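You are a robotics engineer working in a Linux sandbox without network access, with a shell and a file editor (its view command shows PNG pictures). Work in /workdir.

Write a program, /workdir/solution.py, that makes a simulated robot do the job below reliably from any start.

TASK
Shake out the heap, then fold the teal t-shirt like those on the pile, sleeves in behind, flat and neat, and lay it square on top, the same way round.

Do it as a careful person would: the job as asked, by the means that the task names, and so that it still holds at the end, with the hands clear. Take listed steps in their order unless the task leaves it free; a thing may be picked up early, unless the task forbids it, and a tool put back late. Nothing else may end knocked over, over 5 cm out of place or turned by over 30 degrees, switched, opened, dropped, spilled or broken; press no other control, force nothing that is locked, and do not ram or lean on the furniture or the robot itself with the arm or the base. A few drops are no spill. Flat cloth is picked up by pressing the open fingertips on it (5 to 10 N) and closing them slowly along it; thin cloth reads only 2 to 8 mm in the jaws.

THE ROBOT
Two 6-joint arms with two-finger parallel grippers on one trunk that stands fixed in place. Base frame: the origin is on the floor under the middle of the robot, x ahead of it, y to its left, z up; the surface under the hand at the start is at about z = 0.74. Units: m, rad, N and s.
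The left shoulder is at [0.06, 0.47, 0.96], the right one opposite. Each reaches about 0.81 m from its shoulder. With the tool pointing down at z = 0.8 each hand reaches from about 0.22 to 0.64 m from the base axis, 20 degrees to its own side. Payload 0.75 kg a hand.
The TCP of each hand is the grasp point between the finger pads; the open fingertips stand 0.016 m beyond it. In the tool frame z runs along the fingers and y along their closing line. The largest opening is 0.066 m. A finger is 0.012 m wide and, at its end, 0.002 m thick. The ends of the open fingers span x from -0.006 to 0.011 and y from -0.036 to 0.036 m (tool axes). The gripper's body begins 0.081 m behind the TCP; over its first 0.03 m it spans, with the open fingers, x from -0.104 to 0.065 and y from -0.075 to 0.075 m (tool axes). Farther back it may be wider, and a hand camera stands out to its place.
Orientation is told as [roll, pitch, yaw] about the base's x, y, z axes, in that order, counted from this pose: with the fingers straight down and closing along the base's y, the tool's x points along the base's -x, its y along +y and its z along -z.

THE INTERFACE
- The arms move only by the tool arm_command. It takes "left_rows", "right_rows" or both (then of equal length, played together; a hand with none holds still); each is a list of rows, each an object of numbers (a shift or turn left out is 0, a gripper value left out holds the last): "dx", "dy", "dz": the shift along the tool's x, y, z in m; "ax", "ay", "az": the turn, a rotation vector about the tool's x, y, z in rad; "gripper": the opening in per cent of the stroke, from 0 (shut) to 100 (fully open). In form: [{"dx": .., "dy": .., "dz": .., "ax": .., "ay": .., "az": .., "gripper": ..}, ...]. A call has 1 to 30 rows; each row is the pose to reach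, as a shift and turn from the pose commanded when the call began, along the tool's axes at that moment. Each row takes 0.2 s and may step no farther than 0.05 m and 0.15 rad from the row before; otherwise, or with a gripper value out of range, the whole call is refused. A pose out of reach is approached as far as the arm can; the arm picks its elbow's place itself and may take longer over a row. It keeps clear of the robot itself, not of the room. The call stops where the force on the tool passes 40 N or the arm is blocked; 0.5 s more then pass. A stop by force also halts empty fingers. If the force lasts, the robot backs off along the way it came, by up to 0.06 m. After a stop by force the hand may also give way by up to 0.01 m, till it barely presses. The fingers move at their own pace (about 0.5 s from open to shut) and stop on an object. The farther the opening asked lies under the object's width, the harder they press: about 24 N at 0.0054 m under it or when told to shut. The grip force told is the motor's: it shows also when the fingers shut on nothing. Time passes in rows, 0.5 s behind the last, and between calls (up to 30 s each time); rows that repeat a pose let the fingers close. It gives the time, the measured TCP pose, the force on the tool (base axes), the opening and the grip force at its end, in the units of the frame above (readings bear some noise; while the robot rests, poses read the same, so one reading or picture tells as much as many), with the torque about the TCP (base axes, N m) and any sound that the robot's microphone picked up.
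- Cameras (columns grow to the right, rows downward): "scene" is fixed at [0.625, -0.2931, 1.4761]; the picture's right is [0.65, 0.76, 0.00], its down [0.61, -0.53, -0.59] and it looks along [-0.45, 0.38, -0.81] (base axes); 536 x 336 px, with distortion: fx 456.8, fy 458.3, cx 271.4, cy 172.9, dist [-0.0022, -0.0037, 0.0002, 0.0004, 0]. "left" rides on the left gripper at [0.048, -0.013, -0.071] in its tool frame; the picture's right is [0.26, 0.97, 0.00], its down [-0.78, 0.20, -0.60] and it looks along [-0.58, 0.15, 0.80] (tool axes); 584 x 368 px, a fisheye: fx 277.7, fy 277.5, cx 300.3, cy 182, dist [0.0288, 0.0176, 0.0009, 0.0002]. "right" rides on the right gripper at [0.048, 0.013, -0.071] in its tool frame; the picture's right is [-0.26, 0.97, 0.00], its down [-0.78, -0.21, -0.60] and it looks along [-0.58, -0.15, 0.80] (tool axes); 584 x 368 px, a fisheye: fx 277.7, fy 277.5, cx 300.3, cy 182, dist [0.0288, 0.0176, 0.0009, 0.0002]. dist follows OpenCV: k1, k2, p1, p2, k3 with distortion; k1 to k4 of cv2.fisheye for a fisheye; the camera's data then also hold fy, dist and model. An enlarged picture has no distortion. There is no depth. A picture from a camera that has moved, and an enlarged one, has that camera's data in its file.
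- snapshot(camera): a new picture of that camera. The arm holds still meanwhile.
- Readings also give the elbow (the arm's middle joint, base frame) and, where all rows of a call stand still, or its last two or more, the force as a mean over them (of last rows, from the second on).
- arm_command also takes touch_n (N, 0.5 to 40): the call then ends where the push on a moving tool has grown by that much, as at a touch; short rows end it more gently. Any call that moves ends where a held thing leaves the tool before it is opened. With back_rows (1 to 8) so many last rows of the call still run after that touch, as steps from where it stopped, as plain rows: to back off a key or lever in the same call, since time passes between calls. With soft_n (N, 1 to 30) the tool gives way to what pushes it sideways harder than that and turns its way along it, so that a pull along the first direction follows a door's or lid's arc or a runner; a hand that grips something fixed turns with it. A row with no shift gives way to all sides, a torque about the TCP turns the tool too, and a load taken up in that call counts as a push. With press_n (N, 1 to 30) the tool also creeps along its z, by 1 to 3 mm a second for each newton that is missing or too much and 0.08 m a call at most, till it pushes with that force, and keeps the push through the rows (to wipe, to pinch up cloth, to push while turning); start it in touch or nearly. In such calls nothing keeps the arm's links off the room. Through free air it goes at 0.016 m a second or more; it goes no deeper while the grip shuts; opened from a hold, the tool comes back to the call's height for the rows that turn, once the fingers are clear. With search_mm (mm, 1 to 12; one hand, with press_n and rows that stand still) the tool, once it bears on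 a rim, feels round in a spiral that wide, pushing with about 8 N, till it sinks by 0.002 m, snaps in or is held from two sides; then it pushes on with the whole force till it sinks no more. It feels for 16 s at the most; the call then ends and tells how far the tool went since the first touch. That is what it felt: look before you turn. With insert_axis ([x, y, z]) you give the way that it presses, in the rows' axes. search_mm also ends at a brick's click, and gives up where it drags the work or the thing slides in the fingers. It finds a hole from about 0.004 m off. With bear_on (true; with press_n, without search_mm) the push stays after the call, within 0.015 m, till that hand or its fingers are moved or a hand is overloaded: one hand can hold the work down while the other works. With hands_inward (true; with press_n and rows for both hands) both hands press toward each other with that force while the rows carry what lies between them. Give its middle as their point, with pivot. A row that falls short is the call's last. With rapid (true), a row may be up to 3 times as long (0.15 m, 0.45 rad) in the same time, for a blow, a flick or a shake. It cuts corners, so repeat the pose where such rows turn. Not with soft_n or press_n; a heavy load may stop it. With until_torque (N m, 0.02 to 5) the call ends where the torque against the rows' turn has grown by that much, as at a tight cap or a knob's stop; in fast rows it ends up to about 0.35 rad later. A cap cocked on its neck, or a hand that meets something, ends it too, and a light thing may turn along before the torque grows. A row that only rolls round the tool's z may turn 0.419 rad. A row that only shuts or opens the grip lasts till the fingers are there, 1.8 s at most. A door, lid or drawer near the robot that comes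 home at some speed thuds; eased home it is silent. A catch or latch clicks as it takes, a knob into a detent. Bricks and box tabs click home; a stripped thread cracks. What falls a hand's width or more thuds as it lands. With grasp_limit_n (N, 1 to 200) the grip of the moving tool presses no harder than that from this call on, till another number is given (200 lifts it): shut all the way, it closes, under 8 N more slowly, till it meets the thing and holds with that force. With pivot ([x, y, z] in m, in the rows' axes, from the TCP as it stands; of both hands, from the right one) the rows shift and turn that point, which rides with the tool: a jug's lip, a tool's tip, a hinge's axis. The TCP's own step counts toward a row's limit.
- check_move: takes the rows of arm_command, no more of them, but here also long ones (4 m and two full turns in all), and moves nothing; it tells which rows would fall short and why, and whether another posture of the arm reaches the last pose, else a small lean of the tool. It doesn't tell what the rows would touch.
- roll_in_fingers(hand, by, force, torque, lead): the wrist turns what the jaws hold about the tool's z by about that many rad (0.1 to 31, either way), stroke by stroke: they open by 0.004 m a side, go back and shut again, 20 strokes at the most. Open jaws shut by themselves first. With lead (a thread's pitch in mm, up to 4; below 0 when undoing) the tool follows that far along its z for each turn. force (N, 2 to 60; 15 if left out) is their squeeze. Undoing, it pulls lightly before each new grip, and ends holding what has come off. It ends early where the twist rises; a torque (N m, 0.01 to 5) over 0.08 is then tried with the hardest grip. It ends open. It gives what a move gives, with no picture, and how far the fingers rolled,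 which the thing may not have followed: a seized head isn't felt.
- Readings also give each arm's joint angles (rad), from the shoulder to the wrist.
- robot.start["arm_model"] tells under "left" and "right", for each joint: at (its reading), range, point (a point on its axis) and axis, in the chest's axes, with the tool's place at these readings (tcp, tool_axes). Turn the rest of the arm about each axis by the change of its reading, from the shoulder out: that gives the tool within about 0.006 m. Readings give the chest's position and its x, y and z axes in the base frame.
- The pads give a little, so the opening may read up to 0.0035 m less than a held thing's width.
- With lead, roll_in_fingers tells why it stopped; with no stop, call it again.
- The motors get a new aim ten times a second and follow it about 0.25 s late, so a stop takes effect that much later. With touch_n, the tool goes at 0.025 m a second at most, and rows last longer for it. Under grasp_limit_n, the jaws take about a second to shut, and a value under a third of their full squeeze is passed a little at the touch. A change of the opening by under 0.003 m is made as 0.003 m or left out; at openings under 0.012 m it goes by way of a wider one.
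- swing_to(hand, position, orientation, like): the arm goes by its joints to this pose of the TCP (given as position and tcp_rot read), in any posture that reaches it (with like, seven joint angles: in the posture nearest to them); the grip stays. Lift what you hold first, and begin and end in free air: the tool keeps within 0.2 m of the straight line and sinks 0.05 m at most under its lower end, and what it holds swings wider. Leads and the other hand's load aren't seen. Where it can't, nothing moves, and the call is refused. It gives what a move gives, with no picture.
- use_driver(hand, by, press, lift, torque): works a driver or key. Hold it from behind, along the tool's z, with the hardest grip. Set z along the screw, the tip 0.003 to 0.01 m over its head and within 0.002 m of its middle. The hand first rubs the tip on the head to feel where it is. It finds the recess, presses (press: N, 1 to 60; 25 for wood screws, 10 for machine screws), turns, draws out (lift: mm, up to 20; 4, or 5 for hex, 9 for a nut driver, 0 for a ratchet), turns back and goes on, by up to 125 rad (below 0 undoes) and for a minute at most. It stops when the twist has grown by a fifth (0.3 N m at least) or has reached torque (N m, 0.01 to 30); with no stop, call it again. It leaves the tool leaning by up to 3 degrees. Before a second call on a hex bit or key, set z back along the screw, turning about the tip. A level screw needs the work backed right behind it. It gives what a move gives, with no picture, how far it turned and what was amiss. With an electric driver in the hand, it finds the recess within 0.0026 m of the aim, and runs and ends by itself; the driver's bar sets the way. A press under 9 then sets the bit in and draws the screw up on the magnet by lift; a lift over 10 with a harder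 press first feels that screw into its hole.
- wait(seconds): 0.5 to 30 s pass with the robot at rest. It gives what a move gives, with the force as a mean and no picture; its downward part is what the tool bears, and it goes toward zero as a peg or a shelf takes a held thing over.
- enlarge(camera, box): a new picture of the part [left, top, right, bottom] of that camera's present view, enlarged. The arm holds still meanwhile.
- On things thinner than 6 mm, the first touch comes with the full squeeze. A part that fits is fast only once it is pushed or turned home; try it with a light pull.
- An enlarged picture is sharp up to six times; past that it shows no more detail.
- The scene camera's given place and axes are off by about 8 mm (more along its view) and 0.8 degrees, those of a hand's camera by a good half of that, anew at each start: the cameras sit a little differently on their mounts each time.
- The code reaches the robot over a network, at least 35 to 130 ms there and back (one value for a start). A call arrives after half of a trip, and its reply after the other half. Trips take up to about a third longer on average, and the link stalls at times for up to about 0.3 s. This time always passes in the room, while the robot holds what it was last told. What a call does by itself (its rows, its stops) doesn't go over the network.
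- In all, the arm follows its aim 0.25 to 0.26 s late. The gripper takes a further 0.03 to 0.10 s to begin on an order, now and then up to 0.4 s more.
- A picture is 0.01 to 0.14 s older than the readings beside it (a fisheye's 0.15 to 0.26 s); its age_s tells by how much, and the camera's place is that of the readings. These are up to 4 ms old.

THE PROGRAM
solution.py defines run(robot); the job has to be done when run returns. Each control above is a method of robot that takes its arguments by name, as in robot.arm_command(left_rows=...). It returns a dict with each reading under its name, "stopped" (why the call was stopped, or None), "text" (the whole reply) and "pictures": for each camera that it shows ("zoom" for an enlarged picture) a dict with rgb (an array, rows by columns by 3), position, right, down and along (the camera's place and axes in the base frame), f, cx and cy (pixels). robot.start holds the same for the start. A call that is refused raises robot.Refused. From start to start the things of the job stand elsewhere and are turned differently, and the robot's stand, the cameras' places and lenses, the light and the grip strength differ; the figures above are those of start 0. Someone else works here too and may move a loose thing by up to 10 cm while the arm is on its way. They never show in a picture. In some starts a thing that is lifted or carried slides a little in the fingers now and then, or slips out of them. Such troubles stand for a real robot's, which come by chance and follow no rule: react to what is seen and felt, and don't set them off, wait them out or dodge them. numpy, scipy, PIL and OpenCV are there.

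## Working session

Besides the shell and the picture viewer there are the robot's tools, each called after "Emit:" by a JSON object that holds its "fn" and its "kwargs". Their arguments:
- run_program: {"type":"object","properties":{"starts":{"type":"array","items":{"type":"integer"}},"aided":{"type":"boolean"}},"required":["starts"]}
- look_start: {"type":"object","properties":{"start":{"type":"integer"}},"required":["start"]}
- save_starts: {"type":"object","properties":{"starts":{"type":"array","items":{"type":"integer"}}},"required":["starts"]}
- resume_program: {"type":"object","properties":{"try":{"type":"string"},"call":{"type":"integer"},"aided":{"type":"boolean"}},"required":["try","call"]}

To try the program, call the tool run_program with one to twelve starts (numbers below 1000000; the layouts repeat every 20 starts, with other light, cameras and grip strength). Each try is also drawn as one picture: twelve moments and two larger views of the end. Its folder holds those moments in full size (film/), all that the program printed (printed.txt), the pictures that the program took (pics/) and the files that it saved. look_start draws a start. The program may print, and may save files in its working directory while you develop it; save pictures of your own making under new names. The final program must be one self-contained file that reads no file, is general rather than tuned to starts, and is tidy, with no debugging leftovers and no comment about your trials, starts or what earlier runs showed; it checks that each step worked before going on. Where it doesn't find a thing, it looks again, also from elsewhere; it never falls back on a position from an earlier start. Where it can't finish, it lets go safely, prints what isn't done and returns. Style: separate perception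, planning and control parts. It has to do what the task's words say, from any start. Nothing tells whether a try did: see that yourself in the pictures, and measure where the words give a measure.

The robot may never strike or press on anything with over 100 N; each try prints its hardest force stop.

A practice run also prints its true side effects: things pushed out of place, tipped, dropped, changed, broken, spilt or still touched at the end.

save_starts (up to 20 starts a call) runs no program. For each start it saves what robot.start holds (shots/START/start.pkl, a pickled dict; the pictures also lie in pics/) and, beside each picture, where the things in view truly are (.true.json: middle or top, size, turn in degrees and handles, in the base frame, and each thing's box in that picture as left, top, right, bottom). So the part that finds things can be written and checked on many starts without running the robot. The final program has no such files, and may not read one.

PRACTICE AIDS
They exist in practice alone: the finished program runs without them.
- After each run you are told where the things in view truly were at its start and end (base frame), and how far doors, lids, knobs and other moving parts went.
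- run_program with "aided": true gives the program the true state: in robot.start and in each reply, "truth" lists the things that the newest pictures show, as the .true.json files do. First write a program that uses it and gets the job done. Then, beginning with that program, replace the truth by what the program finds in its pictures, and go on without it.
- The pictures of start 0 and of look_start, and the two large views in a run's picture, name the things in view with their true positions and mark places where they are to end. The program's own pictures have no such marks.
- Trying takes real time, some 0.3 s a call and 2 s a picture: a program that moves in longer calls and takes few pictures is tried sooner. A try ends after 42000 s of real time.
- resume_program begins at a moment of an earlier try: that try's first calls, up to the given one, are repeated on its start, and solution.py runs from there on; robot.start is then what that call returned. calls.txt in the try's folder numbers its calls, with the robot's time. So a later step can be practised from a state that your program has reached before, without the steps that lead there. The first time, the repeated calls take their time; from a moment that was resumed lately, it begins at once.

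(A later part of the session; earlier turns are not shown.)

```bash
cd /workdir && cat src/40_control.py
```

```text
# ======================================================================================
# Control
# ======================================================================================

FRICTION_LAG = np.array([0.0034, 0.0107, 0.0075, 0.002, 0.001, 0.006])
STROKE = 0.066


class Arm:
    """What is known of one arm: its calibration, its readings and its last command."""

    def __init__(self, hand):
        self.hand = hand
        self.linkage = LINKAGE[hand]
        self.offsets = np.zeros(6)  # true joint angles less the readings
        self.mount = np.zeros(6)  # turn and shift of the camera on its mount
        self.lag = np.zeros(6)  # how far the joints trail their aim
        self.joints = self.width = self.force = None
        self.command = None  # the commanded pose, in the terms of the readings
        self.sure = False  # whether the command is known rather than guessed
        self.goal = None  # the true pose that the command stands for

    def read(self, reply):
        self.joints = np.array(reply[self.hand + "_joint angles"])[Linkage.JOINTS]
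        self.width = reply[self.hand + "_width"]
        self.force = np.array(reply[self.hand + "_wrist_force"])

    def pose(self):
        return self.linkage.forward(self.joints + self.offsets)

    def tip(self):
        return self.pose()[0]

    def guess_command(self):
        self.command = self.linkage.forward(self.joints - self.linkage.sag(self.joints) + self.lag)
        self.goal = self.pose()

    def commands_for(self, poses):
        """Commands that take the true fingertips through the poses, allowing for sag and friction."""
        previous, commands = self.linkage.inverse(*self.goal), []
        for pose in poses:
            q = self.linkage.inverse(*pose)
            self.lag = np.clip(self.lag + q - previous, -FRICTION_LAG, FRICTION_LAG)
            previous = q
            commands.append(self.linkage.forward(q - self.offsets - self.linkage.sag(q) + self.lag))
        return commands


def step_between(a, b):
    """Shift of the TCP and turn from the pose a to the pose b, along the axes of a."""
    shift = b[0] - a[0] - TIP * (b[1][:, 2] - a[1][:, 2])
    return a[1].T @ shift, rot_vector(a[1].T @ b[1])


def row_between(a, b):
    return dict(zip(("dx", "dy", "dz", "ax", "ay", "az"), map(float, np.concatenate(step_between(a, b)))))


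def pose_between(a, b, share):
    return a[0] + share * (b[0] - a[0]), a[1] @ rot_about(share * step_between(a, b)[1])


def sample_paths(arms, paths, speed, turn_rate):
    """Poses, one a row, that lead the fingertips of the hands through their waypoints in step.

    A waypoint is (fingertip position, tool axes); axes of None keep those before.
    """
    fine = {}
    for hand, waypoints in paths.items():
        tip, axes = arms[hand].goal
        fine[hand] = [(tip, axes)]
        for next_tip, next_axes in waypoints:
            next_axes = axes if next_axes is None else next_axes
            turn = rot_vector(axes.T @ next_axes)
            for share in np.linspace(0, 1, 13 if len(waypoints) < 6 else 5)[1:]:
                point = tip + share * (next_tip - tip)
                fine[hand].append((point, LINKAGE[hand].lean_to_reach(point, axes @ rot_about(turn * share))))
            tip, axes = np.asarray(next_tip, float), next_axes
    cost = np.max([[max(np.linalg.norm(b[0] - a[0]) / speed,
                        np.linalg.norm(rot_vector(a[1].T @ b[1])) / turn_rate)
                    for a, b in zip(poses, poses[1:])] for poses in fine.values()], axis=0)
    clock = np.append(0, np.cumsum(cost + 1e-9))
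    count = max(1, int(np.ceil(clock[-1] / 0.2)))
    places = np.interp(np.arange(1, count + 1) / count * clock[-1], clock, np.arange(len(clock)))
    spans = np.minimum(places.astype(int), len(clock) - 2)
    return {hand: [pose_between(poses[i], poses[i + 1], place - i) for i, place in zip(spans, places)]
            for hand, poses in fine.items()}


class Body:
    """Moves the hands in true base coordinates."""

    def __init__(self, robot):
        self.robot = robot
        self.arms = {hand: Arm(hand) for hand in HANDS}
        self.read(robot.start)
        for arm in self.arms.values():
            arm.guess_command()

    def read(self, reply):
        for arm in self.arms.values():
            arm.read(reply)

    def send(self, rows, **options):
        """Plays rows; tells whether they ran to their end."""
        try:
            reply = self.robot.arm_command(**{hand + "_rows": r for hand, r in rows.items()}, **options)
        except self.robot.Refused as refusal:
            raise Trouble("a move was refused") from refusal
        self.read(reply)
        whole = not reply["stopped"] and "as far as the arm can" not in reply["text"]
        exact = whole and "press_n" not in options
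        for hand in rows:
            arm = self.arms[hand]
            if not (exact and arm.sure):
                arm.guess_command()
            arm.sure = exact and (arm.sure or arm.tip()[2] > TABLE_Z + 0.015)
        return whole

    def play(self, poses, opening=None, rapid=False):
        """Takes the hands through the poses, one a row; a step too long for a row is split."""
        waiting = {hand: self.arms[hand].commands_for(path) for hand, path in poses.items()}
        longest = np.array([0.049, 0.147]) * (3 if rapid else 1)
        while any(waiting.values()):
            rows = {hand: [] for hand in poses}
            origins = {hand: self.arms[hand].command for hand in poses}
            for _ in range(30):
                if not any(waiting.values()):
                    break
                parts = int(np.ceil(1e-6 + max(
                    np.max(np.linalg.norm(step_between(self.arms[hand].command, queue[0]), axis=1) / longest)
                    for hand, queue in waiting.items())))
                for hand, queue in waiting.items():
                    arm = self.arms[hand]
                    arm.command = queue.pop(0) if parts == 1 else pose_between(arm.command, queue[0], 1 / parts)
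                    rows[hand].append(row_between(origins[hand], arm.command))
            for hand in poses:
                self.arms[hand].goal = poses[hand][-1]
                if opening and hand in opening:
                    rows[hand][0]["gripper"] = 100 * opening[hand] / STROKE
            if not self.send(rows, **({"rapid": True} if rapid else {})):
                raise Trouble("an arm was stopped on its way")

    def move(self, paths, speed=0.2, opening=None, rest=0):
        """Leads the fingertips through waypoints, both hands in step, and rests for some rows."""
        rapid = speed > 0.22
        poses = sample_paths(self.arms, paths, speed, 1.9 if rapid else 0.64)
        self.play({hand: path + [path[-1]] * rest for hand, path in poses.items()}, opening, rapid)

    def travel(self, goals, opening=None, rest=0):
        """Brisk move of empty hands, each by its joints to one pose, never lower than its ends."""
        paths = {}
        for hand, (tip, axes) in goals.items():
            linkage, start = LINKAGE[hand], self.arms[hand].goal
            ends = linkage.inverse(*start), linkage.inverse(tip, linkage.lean_to_reach(tip, axes))
            paths[hand] = [linkage.forward(q) for q in np.linspace(*ends, 9)[1:]]
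            for point, _ in paths[hand]:
                point[2] = max(point[2], min(tip[2], start[0][2]))
        self.move(paths, 0.5, opening, rest)

    def grip(self, hands, width, **options):
        self.send({hand: [{"gripper": 100 * width / STROKE}] for hand in hands}, **options)

    def play_gripping(self, poses, widths):
        """Takes the hands through a few close poses, one a row, each with its own opening."""
        rows = {}
        for hand, path in poses.items():
            arm = self.arms[hand]
            commands = arm.commands_for(path)
            rows[hand] = [dict(row_between(arm.command, command), gripper=100 * width / STROKE)
                          for command, width in zip(commands, widths)]
            arm.command, arm.goal = commands[-1], path[-1]
        self.send(rows)

    def bend_elbows(self):
        """Swings back an arm whose elbow has passed through the straight."""
        for hand, arm in self.arms.items():
            if arm.joints[2] < 0.35:
                tip, axes = parked(hand)
                with contextlib.suppress(self.robot.Refused):
                    self.read(self.robot.swing_to(
                        hand=hand, position=(tip + TIP * UP).tolist(), orientation=[0.0, 0.0, 0.0],
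                        like=np.insert(arm.linkage.inverse(tip, axes), 2, 0.0).tolist()))
                arm.sure = False
                arm.guess_command()

    def picture(self, hand, box=None):
        arm = self.arms[hand]
        if box:
            view = View(hand, arm.joints, self.robot.enlarge(camera=hand, box=box)["pictures"]["zoom"])
        else:
            view = View(hand, arm.joints, self.robot.snapshot(camera=hand)["pictures"][hand])
        view.place(arm.offsets, arm.mount)
        return view
```

```bash
cd /workdir && cat src/30_plan.py
```

```text
# ======================================================================================
# Planning
# ======================================================================================

TABLE_EDGE = 0.235  # no hand works nearer to the robot than this
HANGS = {"ends": 0.29, "shoulders": 0.375, "hem": 0.415}  # how far the shirt hangs from each hold
SPANS = {"ends": 0.53, "shoulders": 0.262, "hem": 0.285}  # how far apart the hands may hold it
OUTER = {"left": 1, "right": -1}  # each hand's own side, as the robot faces


def parked(hand):
    return np.array([0.3, 0.45 * OUTER[hand], 1.12]), tool_axes(0.0)


def distance_from_shoulder(hand, point):
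    return float(np.linalg.norm(np.asarray(point)[:2] - LINKAGE[hand].shoulder[:2]))


def outward(hand, point):
    return heading(np.asarray(point)[:2] - LINKAGE[hand].shoulder[:2])


def pinch_pose(hand, point, yaw, height=0.0):
    """(yaw, axes) that reach the point with both fingertips level, as near to yaw as can be, or None."""
    tip, leans = above(point, height), np.arange(0.0, 0.76, 0.05)
    choices = [(abs(turn) + 0.6 * abs(lean), yaw + turn, lean)
               for turn in np.arange(-1.5, 1.51, 0.15) for lean in np.append(leans, -leans[1:14])]
    for _, turned, lean in sorted(choices):
        axes = tool_axes(turned, lean)
        wrist = tip - axes[:, 2] * Linkage.HAND
        if wrist[0] > TABLE_EDGE and LINKAGE[hand].reaches(tip - 0.008 * UP, axes):
            return turned, axes
    return None


def grip_for_turn(hand, start, end, turn):
    """The pinch at start that can be turned and set down at end with the least twist and strain."""
    def cost(grip):
        last = pinch_pose(hand, end, grip[0] + turn) or (outward(hand, end), TOOL_DOWN)
        wrists = np.array([grip[0] - outward(hand, start), last[0] - outward(hand, end)])
        leans = np.arccos(np.clip([-grip[1][2, 2], -last[1][2, 2]], -1, 1))
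        return abs(last[0] - grip[0] - turn) + 0.3 * leans.sum() + 0.12 * wrists @ wrists

    grips = (pinch_pose(hand, start, outward(hand, start) + yaw) for yaw in np.arange(-1.8, 1.9, 0.3))
    return min(filter(None, grips), key=cost, default=None)


def can_pinch(hand, point, pile):
    return (point[0] > TABLE_EDGE + 0.008 and distance_from_shoulder(hand, point) < 0.716
            and pile.clearance(point) > 0.024)


def pinchable_near(hand, point, cloth, pile, within):
    """The spot of cloth nearest to the point that the hand can pinch, or None."""
    spots = cloth.grid.xy[cloth.depth > 0.008][::3]
    spots = np.vstack([point, spots[np.linalg.norm(spots - point, axis=1) < within]])
    return next((spot for spot in spots[np.argsort(np.linalg.norm(spots - point, axis=1))]
                 if can_pinch(hand, spot, pile)), None)


def free_lane(pile):
    """How far to the left the table is free of the pile."""
    return float(np.clip(pile.corners()[:, 1].min() - 0.035, 0.05, 0.15))


def choose_site(pile):
    """Where to spread the shirt, collar to the robot: in reach, clear of the pile, turned like it."""
    left_edge = resample(np.array([[-0.06, -0.18], [-0.113, -0.234], [-0.19, -0.19], [-0.2, -0.16], [-0.43, -0.15]]), 0.01)

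    def cost(site):
        reach = max(distance_from_shoulder(hand, site.world([-0.385, -0.05 * OUTER[hand]])) for hand in HANDS)
        room = pile.clearance(site.world(left_edge)).min()
        turn = wrap(site.angle - np.pi)
        return (30 * max(0, reach - 0.715) + 10 * max(0, 0.028 - room) + reach
                + 0.2 * abs(turn - 0.4 * pile.angle) + 0.5 * turn ** 2)

    return min((Frame((TABLE_EDGE + 0.05 * abs(turn), y), np.pi + turn) for y in np.arange(-0.2, 0.05, 0.005)
                for turn in np.arange(-0.3, 0.31, 0.02)), key=cost)


def facing(points):
    """The heading of one who holds the two points, the left one in the left hand."""
    return wrap(heading(points["left"] - points["right"]) - np.pi / 2)


def line_points(centre, angle, span):
    return {hand: np.asarray(centre) + OUTER[hand] * span / 2 * normal(direction(angle)) for hand in HANDS}


class Lay:
    """A two-handed lay: where to take the shirt, and where the line between the hands comes down.

    The hands end facing angle; they come down forward (lead 1) or backward (lead -1), the shirt trailing.
    """

    def __init__(self, hold, points, centre, angle, lead):
        self.hold, self.points, self.centre, self.angle, self.lead = hold, points, np.array(centre), angle, lead
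        self.first_angle = facing(points)
        self.collar = None if hold == "ends" else angle + (0 if (hold, lead) == ("shoulders", 1) else np.pi)
        self.span = float(np.linalg.norm(points["left"] - points["right"]))
        ends = line_points(centre, angle, self.span)
        self.grips = {hand: grip_for_turn(hand, points[hand], ends[hand], angle - self.first_angle) for hand in HANDS}

    def poses(self, centre, angle, height):
        return {hand: (above(point, height), tool_axes(self.grips[hand][0] + angle - self.first_angle))
                for hand, point in line_points(centre, angle, self.span).items()}

    def lift(self):
        """Waypoints from the table to where the shirt hangs free."""
        start = np.mean(list(self.points.values()), 0)
        hang = np.array([0.43, np.clip(self.centre[1], -0.2, -0.06)])
        angle = float(np.clip(self.angle, -0.6, 0.6))
        top = max(HANGS[self.hold], 0.36) + 0.09
        return [self.poses(start + share * (hang - start), self.first_angle + share * (angle - self.first_angle), height)
                for share, height in ((0.05, 0.06), (0.55, 0.62 * top), (1.0, top))]

    def descent(self):
        """Waypoints that set the free end on the table and roll the shirt out from there."""
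        way, hang = self.lead * direction(self.angle), HANGS[self.hold]
        run = next((run for run in np.arange(hang - 0.035, 0.15, -0.01) if all(
            distance_from_shoulder(hand, point) < 0.735
            for hand, point in line_points(self.centre - way * run, self.angle, self.span).items())), 0.15)
        return [self.poses(self.centre - way * back, self.angle, height) for back, height in (
            (run, hang + 0.035), (run, hang - 0.012), (run - 0.06, hang - 0.085), (0.015, 0.03))]

    def landing(self):
        """Where and how each hand sets its grip down."""
        ends = {}
        for hand, point in line_points(self.centre, self.angle, self.span).items():
            yaw = self.grips[hand][0] + self.angle - self.first_angle
            ends[hand] = point, (pinch_pose(hand, point, yaw) or (yaw, tool_axes(yaw)))[1]
        return ends

    def left_at(self):
        """Where the grips come to lie, left and right of the way that the hands came down."""
        return [line_points(self.centre, self.angle, self.span)[hand] for hand in HANDS[::self.lead]]


def share_out(places, left_side, cloth, pile):
    """Gives each hand one of two places (left and right of the shirt's heading), or None if it can't be."""
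    points = {hand: pinchable_near(hand, places[SIDES.index(left_side * OUTER[hand])], cloth, pile, 0.025)
              for hand in HANDS}
    if any(point is None for point in points.values()) or abs(facing(points)) > 1.9:
        return None
    return points


def plan_lay(shirt, pile, last):
    """The lay after the last one that brings the shirt nearer to lying face down at the site, or None."""
    site, cloth, held = choose_site(pile), shirt.cloth, last and last.hold
    angle = wrap(site.angle - np.pi)
    proper = 1 if shirt.face_up else -1  # the side that the left hand holds to lay it out as wanted
    if shirt.hem_is_straight() if held == "hem" else shirt.shows_hem:
        points = share_out(shirt.flat.hem, proper, cloth, pile)
        if points and abs(facing(points)) < 1.2:
            return Lay("hem", points, site.world([-0.415, 0]), angle, 1)
    if not (shirt.lies_flat or (shirt.shows_yoke and held != "shoulders")):
        shares = (share_out(shirt.hem_corners, side, cloth, pile) for side in SIDES if held == "ends" and shirt.hem_corners)
        points = min(filter(None, shares), key=lambda points: abs(facing(points)), default=None)
        return points and Lay("hem", points, site.world([-0.415, 0]), angle, 1)
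    if shirt.shows_yoke:
        shoulders = shirt.yoke.shoulders
    else:
        shoulders = [cloth.edge_grip(point) for point in last.left_at()] if held == "shoulders" else shirt.flat.shoulders
    forward, backward = (site.world([-0.4, 0]), angle, 1), (site.world([-0.05, 0]), angle, -1)
    if points := share_out(shoulders, proper, cloth, pile):
        return Lay("shoulders", points, *(forward if shirt.face_up else backward))
    if points := share_out(shoulders, -proper, cloth, pile):
        if facing(points) < -1.1:
            return Lay("shoulders", points, *(backward if shirt.face_up else forward))
        return Lay("shoulders", points, (0.4, min(free_lane(pile) - 0.05, 0.04)), 1.5, 1)  # to change hands there
    return None


def plan_diagonal(cloth, head, pile):
    """The lay by both ends of a shirt that was drawn out long from its head, or None if it is too short."""
    tail = cloth.farthest_from(head)
    head = cloth.farthest_from(tail)
    points = {hand: pinchable_near(hand, cloth.edge_grip(end), cloth, pile, 0.025)
              for hand, end in zip(HANDS, (tail, head))}
    if np.linalg.norm(tail - head) < 0.38 or any(point is None for point in points.values()):
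        return None
    return Lay("ends", points, (0.55, free_lane(pile) - 0.24), 0.0, 1)


def plan_hang(cloth, held, pile):
    """Up to three tips to hang the shirt from, the best first: sharp ones, away from where it was held."""
    tips = list(cloth.tips())
    if len(held) == 1:
        far = np.linalg.norm(cloth.farthest_from(held[0]) - held[0])
        tips.sort(key=lambda tip: np.linalg.norm(tip - held[0]) < far - 0.03)
    tips.sort(key=lambda tip: any(np.linalg.norm(tip - point) < 0.08 for point in held))
    return [point for point in map(cloth.edge_grip, tips) if can_pinch("right", point, pile)][:3]


class Stroke:
    """One hand pinches the cloth, leads it through (point, height) waypoints and combs it as it lets go."""

    def __init__(self, hand, start, frame, waypoints, comb=0.0):
        self.hand, self.start, self.waypoints, self.comb = hand, start, waypoints, comb
        self.end, self.last = waypoints[-1]
        first = pinch_pose(hand, start, wrap(frame.angle, np.pi))
        final = first and pinch_pose(hand, self.end, first[0], self.last + 0.01)
        if final is None:
            raise Trouble("a side of the shirt is out of reach")
        self.axes = first[1], final[1]

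    def over(self):
        turn, length = rot_vector(self.axes[0].T @ self.axes[1]), np.linalg.norm(self.end - self.start) + 1e-6
        return [(above(point, height), self.axes[0] @ rot_about(turn * min(1, np.linalg.norm(point - self.start) / length)))
                for point, height in self.waypoints]

    def off(self):
        way = unit(self.end - self.start)
        return [(above(self.end + way * run, height), self.axes[1]) for run, height in (
            (0.003, self.last - 0.002), (self.comb + 0.005, self.last - 0.003), (self.comb + 0.01, 0.08))]


def low_arc(start, end, top, last):
    """Waypoints that roll an edge over, low above the cloth."""
    length = np.linalg.norm(end - start)
    return [(start + unit(end - start) * run, height) for run, height in (
        (0.007, 0.02), (min(0.03, 0.25 * length), 0.8 * top), (min(0.065, 0.5 * length), top),
        (length - min(0.035, 0.25 * length), 0.85 * top), (length - 0.005, last))]


def hand_for(side):
    """The hand for a side of the shirt whose collar points to the robot."""
    return "right" if side == 1 else "left"


VARIANT = {"pinch": -0.35, "flank": -0.012, "sleeve": {1: -0.015, -1: 0.003}, "end": 0.326, "roll": 0.5}


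def side_grip(cloth, side, point, pile):
    spot = pinchable_near(hand_for(side), point, cloth, pile, 0.03)
    if spot is None:
        raise Trouble("a side of the shirt is out of reach")
    return spot


def cuff_corner(cloth, frame, side):
    """The outermost corner of a sleeve."""
    local = frame.local(cloth.outline)
    return cloth.outline[np.argmax(np.where(np.abs(local[:, 0] + 0.11) < 0.065, local @ [0.36, side], -1))]


def plan_trail(cloth, frame, side, pile):
    """Lifts a shoulder till its sleeve hangs free and brings it down inward: the sleeve trails out straight."""
    start = side_grip(cloth, side, cloth.edge_grip(frame.world([-0.05, 0.145 * side]), 0.01), pile)
    path = [(-0.065, 0.133, 0.03), (-0.09, 0.133, 0.1), (-0.078, 0.087, 0.055), (-0.065, 0.055, 0.025)]
    return Stroke(hand_for(side), start, frame,
                  [(frame.world([ahead, left * side]), height) for ahead, left, height in path])


def plan_pull(cloth, frame, side, pile):
    """Draws a trailed sleeve out to its place by the cuff."""
    start = side_grip(cloth, side, cloth.edge_grip(cuff_corner(cloth, frame, side), 0.008), pile)
    end = frame.world([-0.105, 0.217 * side])
    return Stroke(hand_for(side), start, frame, [(start + share * (end - start), height) for share, height in (
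        (0.1, 0.02), (0.4, 0.025), (0.8, 0.018), (1.0, 0.012))])


def plan_flank(cloth, frame, side, pile):
    """Rolls the lower flank of one side onto the back, as near to the hem as the hand reaches."""
    for ahead in np.arange(VARIANT["pinch"], -0.28, 0.005):
        edges = cloth.edges(frame, ahead - 0.005, ahead + 0.005)
        middle, left = (edges[1] + edges[-1]) / 2, edges[side] - 0.008 * side
        start, end = frame.world([ahead, left]), frame.world([ahead, 2 * middle + side * (pile.width + VARIANT["flank"]) - left])
        if distance_from_shoulder(hand_for(side), end) < 0.73:
            with contextlib.suppress(Trouble):
                return Stroke(hand_for(side), start, frame, low_arc(start, end, 0.04, 0.015), 0.006)
    raise Trouble("a side of the shirt is out of reach")


def plan_sleeve(cloth, frame, side, pile):
    """Rolls the shoulder and sleeve of one side onto the back."""
    start = side_grip(cloth, side, cloth.edge_grip(cuff_corner(cloth, frame, side), 0.011), pile)
    ahead, left = frame.local(start)
    end = frame.world([ahead + 0.015, side * (pile.width + VARIANT["sleeve"][side]) - left])
    return Stroke(hand_for(side), start, frame, low_arc(start, end, 0.06, 0.025), 0.022)


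class Strip(Frame):
    """The shirt with both sides folded in: its middle line, from the collar, and its widths."""

    PLACES = {"shoulders": (-0.06, -0.11), "middle": (-0.19, -0.25), "hem": (-0.35, -0.4)}

    def __init__(self, cloth, flat):
        self.edges = {name: cloth.edges(flat, *place) for name, place in self.PLACES.items()}
        self.widths = {name: edges[1] - edges[-1] for name, edges in self.edges.items()}
        slope, offset = np.polyfit([np.mean(place) for place in self.PLACES.values()],
                                   [(edges[1] + edges[-1]) / 2 for edges in self.edges.values()], 1)
        ahead = flat.local(cloth.outline)[:, 0]
        super().__init__(flat.world([ahead.max(), offset]), flat.angle + np.arctan(slope))
        self.length = float(np.ptp(ahead))


class Halving:
    """Both hands lift the shoulders and lay them over on the hem."""

    def __init__(self, cloth, strip):
        self.strip = strip
        edges, turn = cloth.edges(strip, -0.06, -0.04), wrap(strip.angle - np.pi)
        self.half = {hand: abs(edges[-OUTER[hand]]) - 0.014 for hand in HANDS}
        # The wrists lean away from each other, and from the robot's own body.
        self.axes = {hand: tool_axes(-OUTER[hand] * (np.pi / 2 + max(0.2, -OUTER[hand] * turn)), 0.5) for hand in HANDS}

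    def poses(self, keys, spread=0.01):
        return {hand: [(above(self.strip.world([-back, -OUTER[hand] * (self.half[hand] + spread)]), height),
                        self.axes[hand]) for back, height in keys] for hand in HANDS}

    def approach(self):
        return self.poses([(0.08, 0.14)], 0.04)

    def grips(self):
        return {hand: (path[0][0][:2], path[0][1]) for hand, path in self.poses([(0.042, 0.0)], 0.0).items()}

    def up(self):
        return self.poses([(0.048, 0.03), (0.05, 0.1), (0.055, 0.2)])

    def over(self):
        end = VARIANT["end"]
        return self.poses([(0.135, 0.19), (end - 0.09, 0.12), (end - 0.026, 0.055), (end, 0.035)])

    def off(self):
        end = VARIANT["end"]
        return self.poses([(end + 0.003, 0.032), (end + 0.025, 0.03), (end + 0.03, 0.09)])

    def away(self):
        return self.poses([(0.27, 0.2)], 0.1)


def clamp_axes(hand, toward, tilt):
    """Fingers toward a heading, tilted from the vertical, one jaw over the other."""
    return rot_z(toward) @ rot_y(-tilt) @ rot_z(OUTER[hand] * np.pi / 2) @ TOOL_DOWN


class Carry:
    """Both hands clamp the shoulders with the hem under them, let the fold hang and lay it on the pile."""

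    OPENING, DEPTH = 0.055, 0.038
    TILT = {"left": 0.55, "right": 0.78}

    def __init__(self, packet, pile, back=0.062):
        self.packet, self.pile, self.top = packet, pile, pile.height + 0.01
        ahead, self.hang = packet.length / 2 - back, packet.length - back
        edges = packet.cloth.edges(packet, ahead - 0.03, ahead)
        self.held = {hand: np.array([ahead, edges[OUTER[hand]] - OUTER[hand] * self.DEPTH]) for hand in HANDS}
        self.toward = {"left": min(-1.3, -1.15 - pile.angle), "right": float(np.clip(1.2 - pile.angle, 0.85, 1.3))}

    def jaws(self, hand, short, height, opening):
        """The pose with the lower fingertip so far short of where it is to hold, and so high."""
        toward, tilt = self.toward[hand], self.TILT[hand]
        middle = self.held[hand] + direction(toward) * (opening / 2 * np.cos(tilt) - short)
        return (above(self.packet.world(middle), height + opening / 2 * np.sin(tilt)),
                clamp_axes(hand, self.packet.angle + toward, tilt))

    def closing(self, hand, height, widths):
        """Poses in which the lower finger goes on under the cloth while the upper one comes straight down."""
        return [self.jaws(hand, min(0.018, max(width - 0.006, 0) * np.cos(self.TILT[hand])), height, max(width, 0.008))
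                for width in widths]

    def pose(self, hand, frame, back, height, roll):
        """The pose for the shirt lying in the frame, drawn back and up, the jaws rolled to keep the collar up."""
        tip = above(frame.world(self.held[hand] + [-back, 0.003 * OUTER[hand]]), height)
        return tip, clamp_axes(hand, frame.angle + self.toward[hand], 0.8) @ rot_z(OUTER[hand] * roll * VARIANT["roll"])

    def lift(self):
        return {hand: [self.pose(hand, self.packet, *key) for key in (
            (0.004, 0.03, 0.2), (0.04, 0.1, 0.6), (0.09, self.top + self.hang + 0.02, 0.8))] for hand in HANDS}

    def above_pile(self, keys):
        target = Frame(self.pile.world([0.004, 0]), self.pile.angle)
        return {hand: [self.pose(hand, target, back, self.top + rise, roll) for back, rise, roll in keys] for hand in HANDS}

    def across(self):
        return self.above_pile([(self.hang - 0.025, self.hang + 0.02, 0.8)])

    def descent(self):
        return self.above_pile([(self.hang - 0.025, self.hang - 0.02, 0.8), (0.085, 0.105, 0.8), (0.035, 0.058, 0.7),
                                (0.004, 0.03, 0.55), (0.0, 0.016, 0.2)])

    def in_reach(self):
        """Whether the right hand can go all the way with its wrist still bent."""
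        linkage = LINKAGE["right"]
        poses = [(tip, linkage.lean_to_reach(tip, axes)) for tip, axes in self.descent()["right"][::2]]
        return all(linkage.reaches(*pose) and linkage.inverse(*pose)[4] > 0.25 for pose in poses)


def withdrawal(tip, axes):
    """Waypoints that draw the opening jaws out from the side of a folded shirt."""
    back = -unit(axes[:, 2] * [1, 1, 0])
    return [(tip + back * run + UP * rise, axes) for run, rise in ((0, 0.002), (0.002, 0.003), (0.04, 0.012), (0.08, 0.07))]


class Push:
    """The open fingertips of one hand slide the pile square to one of its sides, by its lowest shirt."""

    HEIGHT = 0.007

    def __init__(self, pile, shift, loaded, margin=0.0):
        self.shift, way = shift @ pile.axes, unit(shift @ pile.axes)
        contact = pile.origin - way * (np.abs(unit(shift)) @ [pile.length, pile.width] / 2 + 0.016)
        self.start, self.end = contact - 0.02 * way, contact + self.shift
        self.moved = pile.placed(pile.origin + self.shift)
        leans = (0.45, 0.3, 0.15, 0.0) if loaded else (0.1, 0.0, -0.2)  # away from a shirt on the pile
        choices = [(hand, tool_axes(heading(way) + turn, lean * np.cos(turn)))
                   for lean in leans for hand in HANDS for turn in (0, np.pi)]
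        self.hand, self.axes = next((choice for choice in choices if self.can_stand(*choice, margin)), (None, None))

    def can_stand(self, hand, axes, margin):
        linkage, tips = LINKAGE[hand], [above(point, 0.0) for point in (self.start, self.end)]
        return all(linkage.reaches(tip, axes) and abs(linkage.inverse(tip, axes)[5]) < 2.3
                   and (tip - axes[:, 2] * Linkage.HAND)[0] > TABLE_EDGE - 0.01 + margin for tip in tips)

    def pose(self, share, height):
        return above(self.start + share * (self.end - self.start), height), self.axes


def pushes_for(pile, shift, loaded, margin=0.0):
    """The pushes along and across that shift the pile; one that no hand can make has no hand."""
    pushes = []
    for part in np.diag(shift) if loaded else np.diag(shift)[::-1]:
        if np.linalg.norm(part) > 0.012:
            pushes.append(Push(pile, part, loaded, margin))
            pile = pushes[-1].moved if pushes[-1].hand else pile
    return pushes


def plan_push(packet, pile):
    """The next of the least pushes that bring the pile in reach of both hands and that can be undone.

    None if the pile is in reach.
    """
    def shifted(shift):
        return pile.placed(pile.world(shift))

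    if Carry(packet, pile).in_reach():
        return None
    runs = np.append(0, np.arange(0.015, 0.13, 0.005))
    shifts = sorted((-np.array(pair) for pair in itertools.product(runs, runs) if any(pair)),
                    key=lambda shift: 0.03 * np.count_nonzero(shift) - shift.sum())
    for room, spare, margin in ((0.045, 0.006, 0.025), (0.03, 0.0, 0.01)):
        for shift in shifts:
            if (shifted(shift).clearance(packet.cloth.outline).min() > room
                    and Carry(packet, shifted(shift - spare * unit(shift))).in_reach()):
                pushes = pushes_for(pile, shift, False) + pushes_for(shifted(shift), -shift, True, margin)
                if all(push.hand for push in pushes):
                    return pushes[0]
    raise Trouble("the pile is out of reach")


def plan_push_back(pile, home):
    """The next push that brings the pile back to its place, or None."""
    return next((push for push in pushes_for(pile, pile.local(home), True) if push.hand), None)
```

```bash
cd /workdir && cat src/20_shirt.py
```

```text
# ======================================================================================
# Perception: the pile and the shirt
# ======================================================================================

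TABLE = Grid((0.15, 0.95), (-0.68, 0.56), 0.002)
SIDES = (1, -1)  # left and right of a heading


class Frame:
    """A place on the table with a heading. Its coordinates run ahead and to the left."""

    def __init__(self, origin, angle):
        self.origin, self.angle = np.array(origin, float), float(wrap(angle))
        self.axes = np.array([direction(angle), normal(direction(angle))])

    def world(self, local):
        return self.origin + np.asarray(local, float) @ self.axes

    def local(self, world):
        return (np.asarray(world, float) - self.origin) @ self.axes.T


class Block(Frame):
    """A folded shirt or a pile of them, heading the way of its collar."""

    def __init__(self, origin, angle, length, width, height=0.0):
        super().__init__(origin, angle)
        self.length, self.width, self.height = length, width, height

    def corners(self, margin=0.0):
        half = np.array([self.length, self.width]) / 2 + margin
        return self.world(half * [[1, 1], [1, -1], [-1, -1], [-1, 1]])

    def placed(self, origin, turn=0.0):
        return Block(origin, self.angle + turn, self.length, self.width, self.height)

    def clearance(self, points):
        """How far the points lie outside the edges; negative inside."""
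        beyond = np.abs(self.local(points)) - np.array([self.length, self.width]) / 2
        return np.linalg.norm(np.maximum(beyond, 0), axis=-1) + np.minimum(beyond.max(-1), 0)


def resample(polyline, step):
    run = np.append(0, np.cumsum(np.linalg.norm(np.diff(polyline, axis=0), axis=1)))
    return np.stack([np.interp(np.arange(0, run[-1], step), run, column) for column in polyline.T], 1)


def teal_cells(views, grid, height):
    """The cells that are teal in every view that sees them, on a level above the table."""
    teal, seen = np.ones(grid.shape, bool), np.zeros(grid.shape, bool)
    for view in views:
        colours, detail = view.plan(grid, height)
        teal &= is_teal(cv2.GaussianBlur(colours, (0, 0), 1)) | (detail <= 0)
        seen |= detail > 0
    return teal & seen


def regions(grid, cells, smallest=0.008):
    """The connected regions of some size, with their holes filled, the largest first."""
    solid = grid.morph(ndimage.binary_fill_holes(grid.morph(cells, cv2.MORPH_CLOSE, 0.002)), cv2.MORPH_OPEN, 0.005)
    labels, count = ndimage.label(solid)
    found = [labels == label for label in range(1, count + 1)]
    return sorted((region for region in found if grid.area(region) > smallest), key=lambda r: -r.sum())


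class Cloth:
    """A region of teal cloth with its outline, which runs anticlockwise, and its print."""

    STEP = 0.002

    def __init__(self, grid, region, teal):
        self.grid, self.region = grid, region
        self.area, self.centre = grid.area(region), grid.xy[region].mean(0)
        rough = ndimage.gaussian_filter1d(grid.outline(region), 0.002 / grid.step, axis=0, mode="wrap")
        if cv2.contourArea(rough.astype(np.float32), oriented=True) < 0:
            rough = rough[::-1]
        self.outline = resample(np.vstack([rough, rough[:1]]), self.STEP)
        self.depth = grid.step * (ndimage.distance_transform_edt(region) - ndimage.distance_transform_edt(~region))
        self.printed = grid.xy[grid.morph(~teal & (self.depth > 0.006), cv2.MORPH_OPEN, 0.003)]
        self.print_area = len(self.printed) * grid.step ** 2

    def extreme(self, way):
        return self.outline[np.argmax(self.outline @ way)]

    def farthest_from(self, point):
        return self.outline[np.argmax(np.linalg.norm(self.outline - point, axis=1))]

    def edge_grip(self, point, inside=0.013, onward=0.0):
        """A place to pinch just inside the outline, so far on from where it passes nearest to the point."""
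        index = np.argmin(np.linalg.norm(self.outline - point, axis=1)) + round(onward / self.STEP)
        return self.inset(self.outline[index % len(self.outline)], inside)

    def fit(self, pattern, start):
        """The frame near the start in which the pattern follows the outline best."""
        values = least_squares(lambda v: self.gaps(Frame(v[:2], v[2]), pattern), [*start.origin, start.angle],
                               loss="cauchy", f_scale=0.008, x_scale=[1, 1, 5], max_nfev=25).x
        return Frame(values[:2], values[2])

    def gaps(self, frame, points):
        return self.grid.sample(self.depth, frame.world(points))

    def tips(self):
        """The corners that stand out of the outline, the sharpest first."""
        disc = self.grid.disc(0.035).astype(np.float32)
        cover = cv2.filter2D(self.region.astype(np.float32), -1, disc / disc.sum(), borderType=cv2.BORDER_CONSTANT)
        share = self.grid.sample(cover, self.outline)
        found = np.flatnonzero((share == ndimage.minimum_filter1d(share, 41, mode="wrap")) & (share < 0.44))
        return self.outline[found[np.argsort(share[found])]]

    def covers(self, polygon):
        """The share of the polygon that lies under the cloth."""
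        within = self.grid.area(self.region & self.grid.fill(polygon))
        return within / cv2.contourArea(polygon.astype(np.float32))

    def inset(self, point, distance):
        """The point moved from the outline into the cloth around it."""
        cells = self.grid.xy[self.region]
        near = cells[np.linalg.norm(cells - point, axis=1) < 0.04]
        return point + distance * unit(near.mean(0) - point)

    def as_block(self, collar_way):
        """The rectangle that the outline follows, heading as near to collar_way as it can."""
        centre, _, degrees = cv2.minAreaRect(self.outline.astype(np.float32) * 1000)
        angle = heading(collar_way) + wrap(np.radians(degrees) - heading(collar_way), np.pi / 2)
        start = [*np.array(centre) / 1000, angle, *np.ptp(Frame((0, 0), angle).local(self.outline), axis=0)]
        fit = least_squares(lambda v: Block(v[:2], *v[2:]).clearance(self.outline), start,
                            loss="cauchy", f_scale=0.005).x
        peaks = Frame(fit[:2], fit[2]).local(self.outline)[:, 0].max() - fit[3] / 2
        return Block(fit[:2] + direction(fit[2]) * peaks / 2, fit[2], fit[3] + peaks, fit[4])

    def edges(self, frame, start, end):
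        """How far to the left of the frame's axis its two edges lie between two places along it."""
        ahead, left = frame.local(self.grid.xy[self.region]).T
        slices = [left[np.abs(ahead - place) < 0.003] for place in np.linspace(start, end, 5)]
        slices = [part for part in slices if len(part)] or [np.zeros(1)]
        return {side: side * float(np.median([np.max(side * part) for part in slices])) for side in SIDES}


def height_of(views, point):
    """The height above the table at which two views agree on the markings about the point."""
    grid = Grid(point[0] + np.array([-0.05, 0.05]), point[1] + np.array([-0.05, 0.05]), 0.002)
    heights = np.arange(0.0, 0.13, 0.002)
    return float(heights[np.argmax([
        cv2.matchTemplate(*(view.plan(grid, height)[0] for view in views[:2]), cv2.TM_CCOEFF_NORMED)[0, 0]
        for height in heights])])


def find_pile(views, known=None):
    """The pile of folded shirts where it lies free, else None; with known, the one like it."""
    teal = teal_cells(views, TABLE, 0.03)
    found = []
    for region in regions(TABLE, teal, 0.02):
        cloth = Cloth(TABLE, region, teal)
        if cloth.print_area < 0.0008:
            continue
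        pile = cloth.as_block(cloth.centre - cloth.printed.mean(0))
        misfit = np.percentile(np.abs(pile.clearance(cloth.outline)), 70)
        if known is None and misfit < 0.01:
            pile.height = height_of(views, cloth.printed.mean(0))
            found.append((misfit, pile))
        elif misfit < 0.01 and max(abs(pile.length - known.length), abs(pile.width - known.width)) < 0.015:
            found.append((np.linalg.norm(pile.origin - known.origin), known.placed(pile.origin, pile.angle - known.angle)))
    score, pile = min(found, key=lambda item: item[0], default=(np.inf, None))
    return pile if score < 0.15 else None


def find_cloth(views, grid, height, pile=None):
    """The largest region of teal cloth, beside the pile if that is given, or None."""
    teal = teal_cells(views, grid, height)
    found = regions(grid, teal & ~grid.fill(pile.corners(0.015)) if pile else teal)
    return Cloth(grid, found[0], teal) if found else None


# The flat shirt, from the middle between the collar's peaks: ahead is where the collar points.
NECKLINE = np.array([[-0.008, 0.0], [-0.007, 0.025], [-0.003, 0.044], [0.0, 0.052], [-0.016, 0.064]])
SHOULDER = np.array([[-0.016, 0.064], [-0.046, 0.132]])
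ARMHOLE = np.array([[-0.052, 0.132], [-0.085, 0.128], [-0.122, 0.131], [-0.157, 0.142]])
BACK_COLLAR = np.array([[-0.022, 0.0], [-0.021, 0.025], [-0.017, 0.045]])
FRONT_COLLAR = np.array([[-0.062, 0.0], [-0.058, 0.022], [-0.047, 0.042], [-0.03, 0.055]])
SIDE = np.array([[-0.22, 0.158], [-0.42, 0.155]])
HEM = np.array([[-0.43, 0.0], [-0.43, 0.135]])
CUFF = np.array([[-0.113, 0.234], [-0.191, 0.181]])
SLEEVE = np.vstack([[-0.075, 0.175], CUFF, [-0.175, 0.165]])
CHEST = np.array([-0.16, 0.0])


def on_side(part, side):
    return np.asarray(part) * [1, side]


def both_sides(part, step):
    return np.vstack([resample(on_side(part, side), step) for side in SIDES])


class Stitching:
    """How much each spot of the cloth looks like a seam, for each way that it may run."""

    WAYS = 12

    def __init__(self, views, cloth, height=0.005):
        self.grid = cloth.grid
        inner = (cloth.depth > 0.003).astype(np.float32)
        rows, columns = self.grid.step * np.mgrid[-22:23, -22:23]
        strength = np.zeros((self.WAYS, *self.grid.shape), np.float32)
        for view in views:
            colours, detail = view.plan(self.grid, height)
            valid = inner * cv2.erode((is_teal(colours) & (detail > 0)).astype(np.uint8), np.ones((5, 5), np.uint8))
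            if valid.sum() < 1000:
                continue
            shade = np.log(colours[..., 1:].sum(-1, dtype=np.float32) + 8)
            mean = cv2.GaussianBlur(shade * valid, (0, 0), 2.5) / (cv2.GaussianBlur(valid, (0, 0), 2.5) + 1e-3)
            relief = np.clip(shade - mean, -0.05, 0.05) * valid
            waves = []
            for way in map(direction, np.arange(self.WAYS) * np.pi / self.WAYS):
                along, across = rows * way[0] + columns * way[1], columns * way[0] - rows * way[1]
                kernel = np.exp(-(along / 0.011) ** 2 - (across / 0.006) ** 2 + 2j * np.pi * across / 0.0055)
                waves.append(np.hypot(*(cv2.filter2D(relief, -1, part) for part in (kernel.real, kernel.imag))))
            strength = np.maximum(strength, waves / np.median(np.array(waves)[:, valid > 0]))
        self.seam = np.array([cv2.dilate(np.clip((s - 3) / 3, 0, 1), self.grid.disc(0.005)) for s in strength])

    def along(self, curves):
        """The share of each curve (its points along the last axis but one) that follows a seam."""
        steps = np.gradient(curves, axis=-2)
        ways = np.round(np.arctan2(steps[..., 1], steps[..., 0]) * self.WAYS / np.pi).astype(int) % self.WAYS
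        cells = np.clip(np.round(self.grid.cells(curves)).astype(int), 0, np.array(self.grid.shape) - 1)
        return self.seam[ways, cells[..., 0], cells[..., 1]].mean(-1)


def fit_pattern(pattern, pieces):
    """Lays the pattern on each piece: a function that carries other points along, turns, misfits."""
    model, data = pattern @ [1, 1j], pieces @ [1, 1j]
    middle, middles = model.mean(), data.mean(1, keepdims=True)
    turns = np.exp(1j * np.angle((data - middles) @ np.conj(model - middle)))[:, None]

    def carry(points):
        moved = middles + turns * (points @ [1, 1j] - middle)
        return np.stack([moved.real, moved.imag], -1)

    return carry, np.angle(turns[:, 0]), np.sqrt(np.mean(np.sum((carry(pattern) - pieces) ** 2, -1), 1))


class Yoke(Frame):
    """The stretch of the outline that looks most like the collar between both shoulders."""

    def __init__(self, cloth, stitching):
        outline, count = cloth.outline, len(cloth.outline)
        half = resample(np.vstack([NECKLINE, SHOULDER[1:]]), cloth.STEP)

        def fit(indices):
            pattern = half[np.abs(indices)] * np.stack([np.ones(len(indices)), np.sign(indices)], 1)
            return fit_pattern(pattern, outline[(np.arange(count)[:, None] + indices) % count])

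        carry, angles, misfit = fit(np.arange(-40, 41))
        back, front = (np.mean([stitching.along(carry(resample(on_side(collar, side), 0.004))) for side in SIDES], 0)
                       for collar in (BACK_COLLAR, FRONT_COLLAR))
        terms = {"neck": np.clip(1.5 - misfit / 0.004, -1, 1), "collar": np.maximum(back, front)}
        for side in SIDES:
            carry_side, side_angles, side_misfit = fit(side * np.arange(34, len(half)))
            armhole = resample(on_side(ARMHOLE, side), 0.004)
            terms["armhole", side] = np.max([stitching.along(carry_side(armhole + [0, shift] + np.outer(
                armhole[:, 0] - armhole[0, 0], [0, slant]))) for shift in (-0.016, -0.008, 0, 0.008)
                for slant in (-0.3, -0.15, 0, 0.15, 0.3)], 0)
            terms["shoulder", side] = -np.clip((wrap(side_angles - angles) / 0.7) ** 2
                                               + (side_misfit / 0.008) ** 2, 0, 0.7)
        scores = sum(terms.values())
        best = int(np.argmax(scores))
        super().__init__(carry(np.zeros((1, 2)))[best, 0], angles[best])
        self.score, self.terms = float(scores[best]), {name: values[best] for name, values in terms.items()}
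        self.front_collar, self.back_collar = front[best], back[best]
        self.shoulders = [cloth.edge_grip(outline[(best + side * 68) % count]) for side in SIDES]


class Flat(Frame):
    """The flat shirt's pattern laid over the cloth, and how well each of its edges is met."""

    PARTS = {"shoulders": np.vstack([NECKLINE, SHOULDER[1:]]), "sides": SIDE, "hem": HEM}

    def __init__(self, cloth, stitching, headings):
        parts = {name: both_sides(part, 0.01) for name, part in self.PARTS.items()}
        pattern = np.vstack(list(parts.values()))

        def seams(frame):
            return np.mean([max(stitching.along(frame.world(resample(on_side(ARMHOLE, side), 0.004) + [0, shift]))
                                for shift in (-0.016, -0.008, 0, 0.008, 0.016)) for side in SIDES])

        fits = [cloth.fit(pattern, Frame(cloth.centre + 0.21 * direction(angle), angle)) for angle in headings]
        best = max(fits, key=lambda f: np.mean(1 / (1 + (cloth.gaps(f, pattern) / 0.01) ** 2)) + 0.3 * seams(f))
        super().__init__(best.origin, best.angle)
        self.met = {name: float(np.mean(np.abs(cloth.gaps(best, points)) < 0.015)) for name, points in parts.items()}
        self.seams = float(seams(best))
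        corners = [cloth.extreme(self.axes.T @ [-1, side]) for side in SIDES]
        self.hem_width = float(np.linalg.norm(corners[0] - corners[1]))
        self.hem = [corner + self.axes.T @ [0.012, -0.015 * side] for corner, side in zip(corners, SIDES)]
        self.shoulders = [cloth.edge_grip(self.world([-0.04, 0.124 * side])) for side in SIDES]


def find_hem(cloth, stitching):
    """The two corners with a straight, stitched edge of the hem's length between them, or None."""
    def likeness(corners):
        line, across = np.linspace(*corners, 50)[5:-5], normal(unit(corners[1] - corners[0]))
        straight = np.mean(np.abs(cloth.grid.sample(cloth.depth, line)) < 0.02)
        stitched = max(stitching.along(line + shift * across) for shift in np.arange(-0.018, 0.019, 0.004))
        return straight + stitched - ((np.linalg.norm(corners[1] - corners[0]) - 0.3) / 0.08) ** 2

    best = max(itertools.combinations(cloth.tips(), 2), key=likeness, default=None)
    return [cloth.edge_grip(corner, 0.016) for corner in best] if best and likeness(best) > 0.55 else None


def follow_side(cloth, frame, side):
    """The flat shirt's frame as its unfolded side now shows it."""
    return cloth.fit(np.vstack([resample(on_side(part, side), 0.01) for part in Flat.PARTS.values()]), frame)


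def follow_collar(cloth, frame):
    """The flat shirt's frame, turned about the hem to where the peaks of the collar now lie."""
    pattern = both_sides(NECKLINE, 0.004)
    fits = [cloth.fit(pattern, Frame(frame.world([0, shift]), frame.angle)) for shift in np.linspace(-0.03, 0.03, 7)]
    ahead, left = min(fits, key=lambda fit: np.abs(cloth.gaps(fit, pattern)).mean()).local(cloth.outline).T
    neck = np.mean([cloth.outline[np.argmax(np.where(np.abs(left - 0.052 * side) < 0.018, ahead, -1))]
                    for side in SIDES], 0)
    if np.linalg.norm(neck - frame.origin) > 0.06:
        raise Trouble("the shirt has shifted")
    return Frame(neck, heading(neck - frame.world(HEM[0])))


class Shirt:
    """What one look tells of the unfolded shirt; laid_to is where its collar was laid to point, if it was."""

    def __init__(self, views, cloth, laid_to=None):
        stitching = Stitching(views, cloth)
        as_laid = laid_to is not None and cloth.area > 0.092
        self.cloth, self.yoke, self.hem_corners = cloth, Yoke(cloth, stitching), find_hem(cloth, stitching)
        self.flat = Flat(cloth, stitching, [laid_to] if as_laid else np.arange(12) * np.pi / 6)
        self.lies_flat = as_laid or (cloth.area > 0.105 and self.flat.met["sides"] > 0.7 and self.flat.seams > 0.3)
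        self.shows_hem = self.lies_flat and 0.19 < self.flat.hem_width < 0.33
        self.shows_yoke = cloth.area > 0.055 and self.yoke.score > 1.75
        self.frame = self.flat if self.lies_flat else self.yoke
        on_chest = np.sum(np.linalg.norm(cloth.printed - self.frame.world(CHEST), axis=1) < 0.07)
        self.face_up = on_chest * cloth.grid.step ** 2 > 0.0012 or (
            not self.lies_flat and self.yoke.front_collar > self.yoke.back_collar)

    def hem_is_straight(self):
        return self.shows_hem and self.flat.hem_width > 0.255 and min(self.flat.met["hem"], self.flat.met["sides"]) > 0.85

    def is_smooth(self, edges=0.85, shoulders=0.7):
        """Whether it lies face down with its collar out, its edges in place and no sleeve on its back."""
        met, yoke = self.flat.met, self.yoke
        flipped = any(self.sleeve_out(side) < 0.03 and yoke.terms["armhole", side] < 0.4 for side in SIDES)
        return (self.shows_hem and not self.face_up and self.flat.hem_width > 0.245 and not flipped
                and self.shows_yoke and np.linalg.norm(yoke.origin - self.flat.origin) < 0.035
                and min(met["sides"], met["hem"]) > edges and met["shoulders"] > shoulders)

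    def sleeve_out(self, side):
        """The share of the sleeve's place that it fills."""
        return self.cloth.covers(self.flat.world(on_side(SLEEVE, side)))


def creased_area(view, cloth, height):
    """How much of the cloth, away from its edges, lies in the narrow shadows of creases."""
    grid, colours = cloth.grid, view.plan(cloth.grid, height)[0]
    plain, well_inside = (grid.morph(is_teal(colours), cv2.MORPH_ERODE, margin) for margin in (0.004, 0.006))
    shade = plain * cv2.GaussianBlur(np.log(colours[..., 1:].sum(-1, dtype=np.float32) + 8), (0, 0), 1.5)
    shadow = cv2.morphologyEx(shade, cv2.MORPH_BLACKHAT, grid.disc(0.008))
    return grid.area(well_inside & (cloth.depth > 0.014) & (shadow > 0.15))


class Packet(Block):
    """The folded shirt as it shows from above, its edges at the given height."""

    def __init__(self, views, cloth, collar_way, height):
        block = cloth.as_block(collar_way)
        super().__init__(block.origin, block.angle, block.length, block.width, height)
        self.cloth = cloth
        self.fill = cloth.area / (self.length * self.width)
        self.creases = np.mean([creased_area(view, cloth, height) for view in views])
        self.sticks_out = float(self.clearance(cloth.outline).max())
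        self.print_offset = abs(self.local(cloth.printed.mean(0))[1]) if cloth.print_area > 0.001 else np.inf
        collar = resample(np.vstack([on_side(FRONT_COLLAR, -1)[:0:-1], FRONT_COLLAR]), 0.004)
        places = np.mgrid[-0.02:0.021:0.004, -0.04:0.041:0.004].reshape(2, -1).T + [self.length / 2, 0]
        seams = Stitching(views, cloth, height - 0.008).along(self.world(collar + places[:, None]))
        self.collar = float(seams.max())
        self.collar_offset = abs(places[seams > self.collar - 0.03, 1].mean())

    def overhang(self, pile):
        """How far its edges lie from those of the pile, at the most."""
        return float(np.abs(pile.local(self.corners()) - pile.local(pile.corners(0.003))).max())

    def faults(self, pile, slack, stacked=False):
        """How it differs from the shirts of the pile by more than is neat; slack widens each limit."""
        longer, wider = self.length - pile.length - 0.01, self.width - pile.width - 0.007
        found = {
            "it is not of the pile's size": max(abs(longer), abs(wider)) > 0.017 + slack,
            "it is not smooth": self.creases > 0.00025 + 0.03 * slack,
            "it is not square": self.fill < 0.92 - 4 * slack,
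            "a part of it sticks out": self.sticks_out > 0.012 + slack / 2,
            "its collar does not show on top": self.collar < 0.3 - 10 * slack,
            "its front is off the middle": max(self.collar_offset, self.print_offset) > 0.018 + slack,
            "it does not lie square on the pile": stacked and self.overhang(pile) > 0.018 + slack}
        return [fault for fault, holds in found.items() if holds]
```

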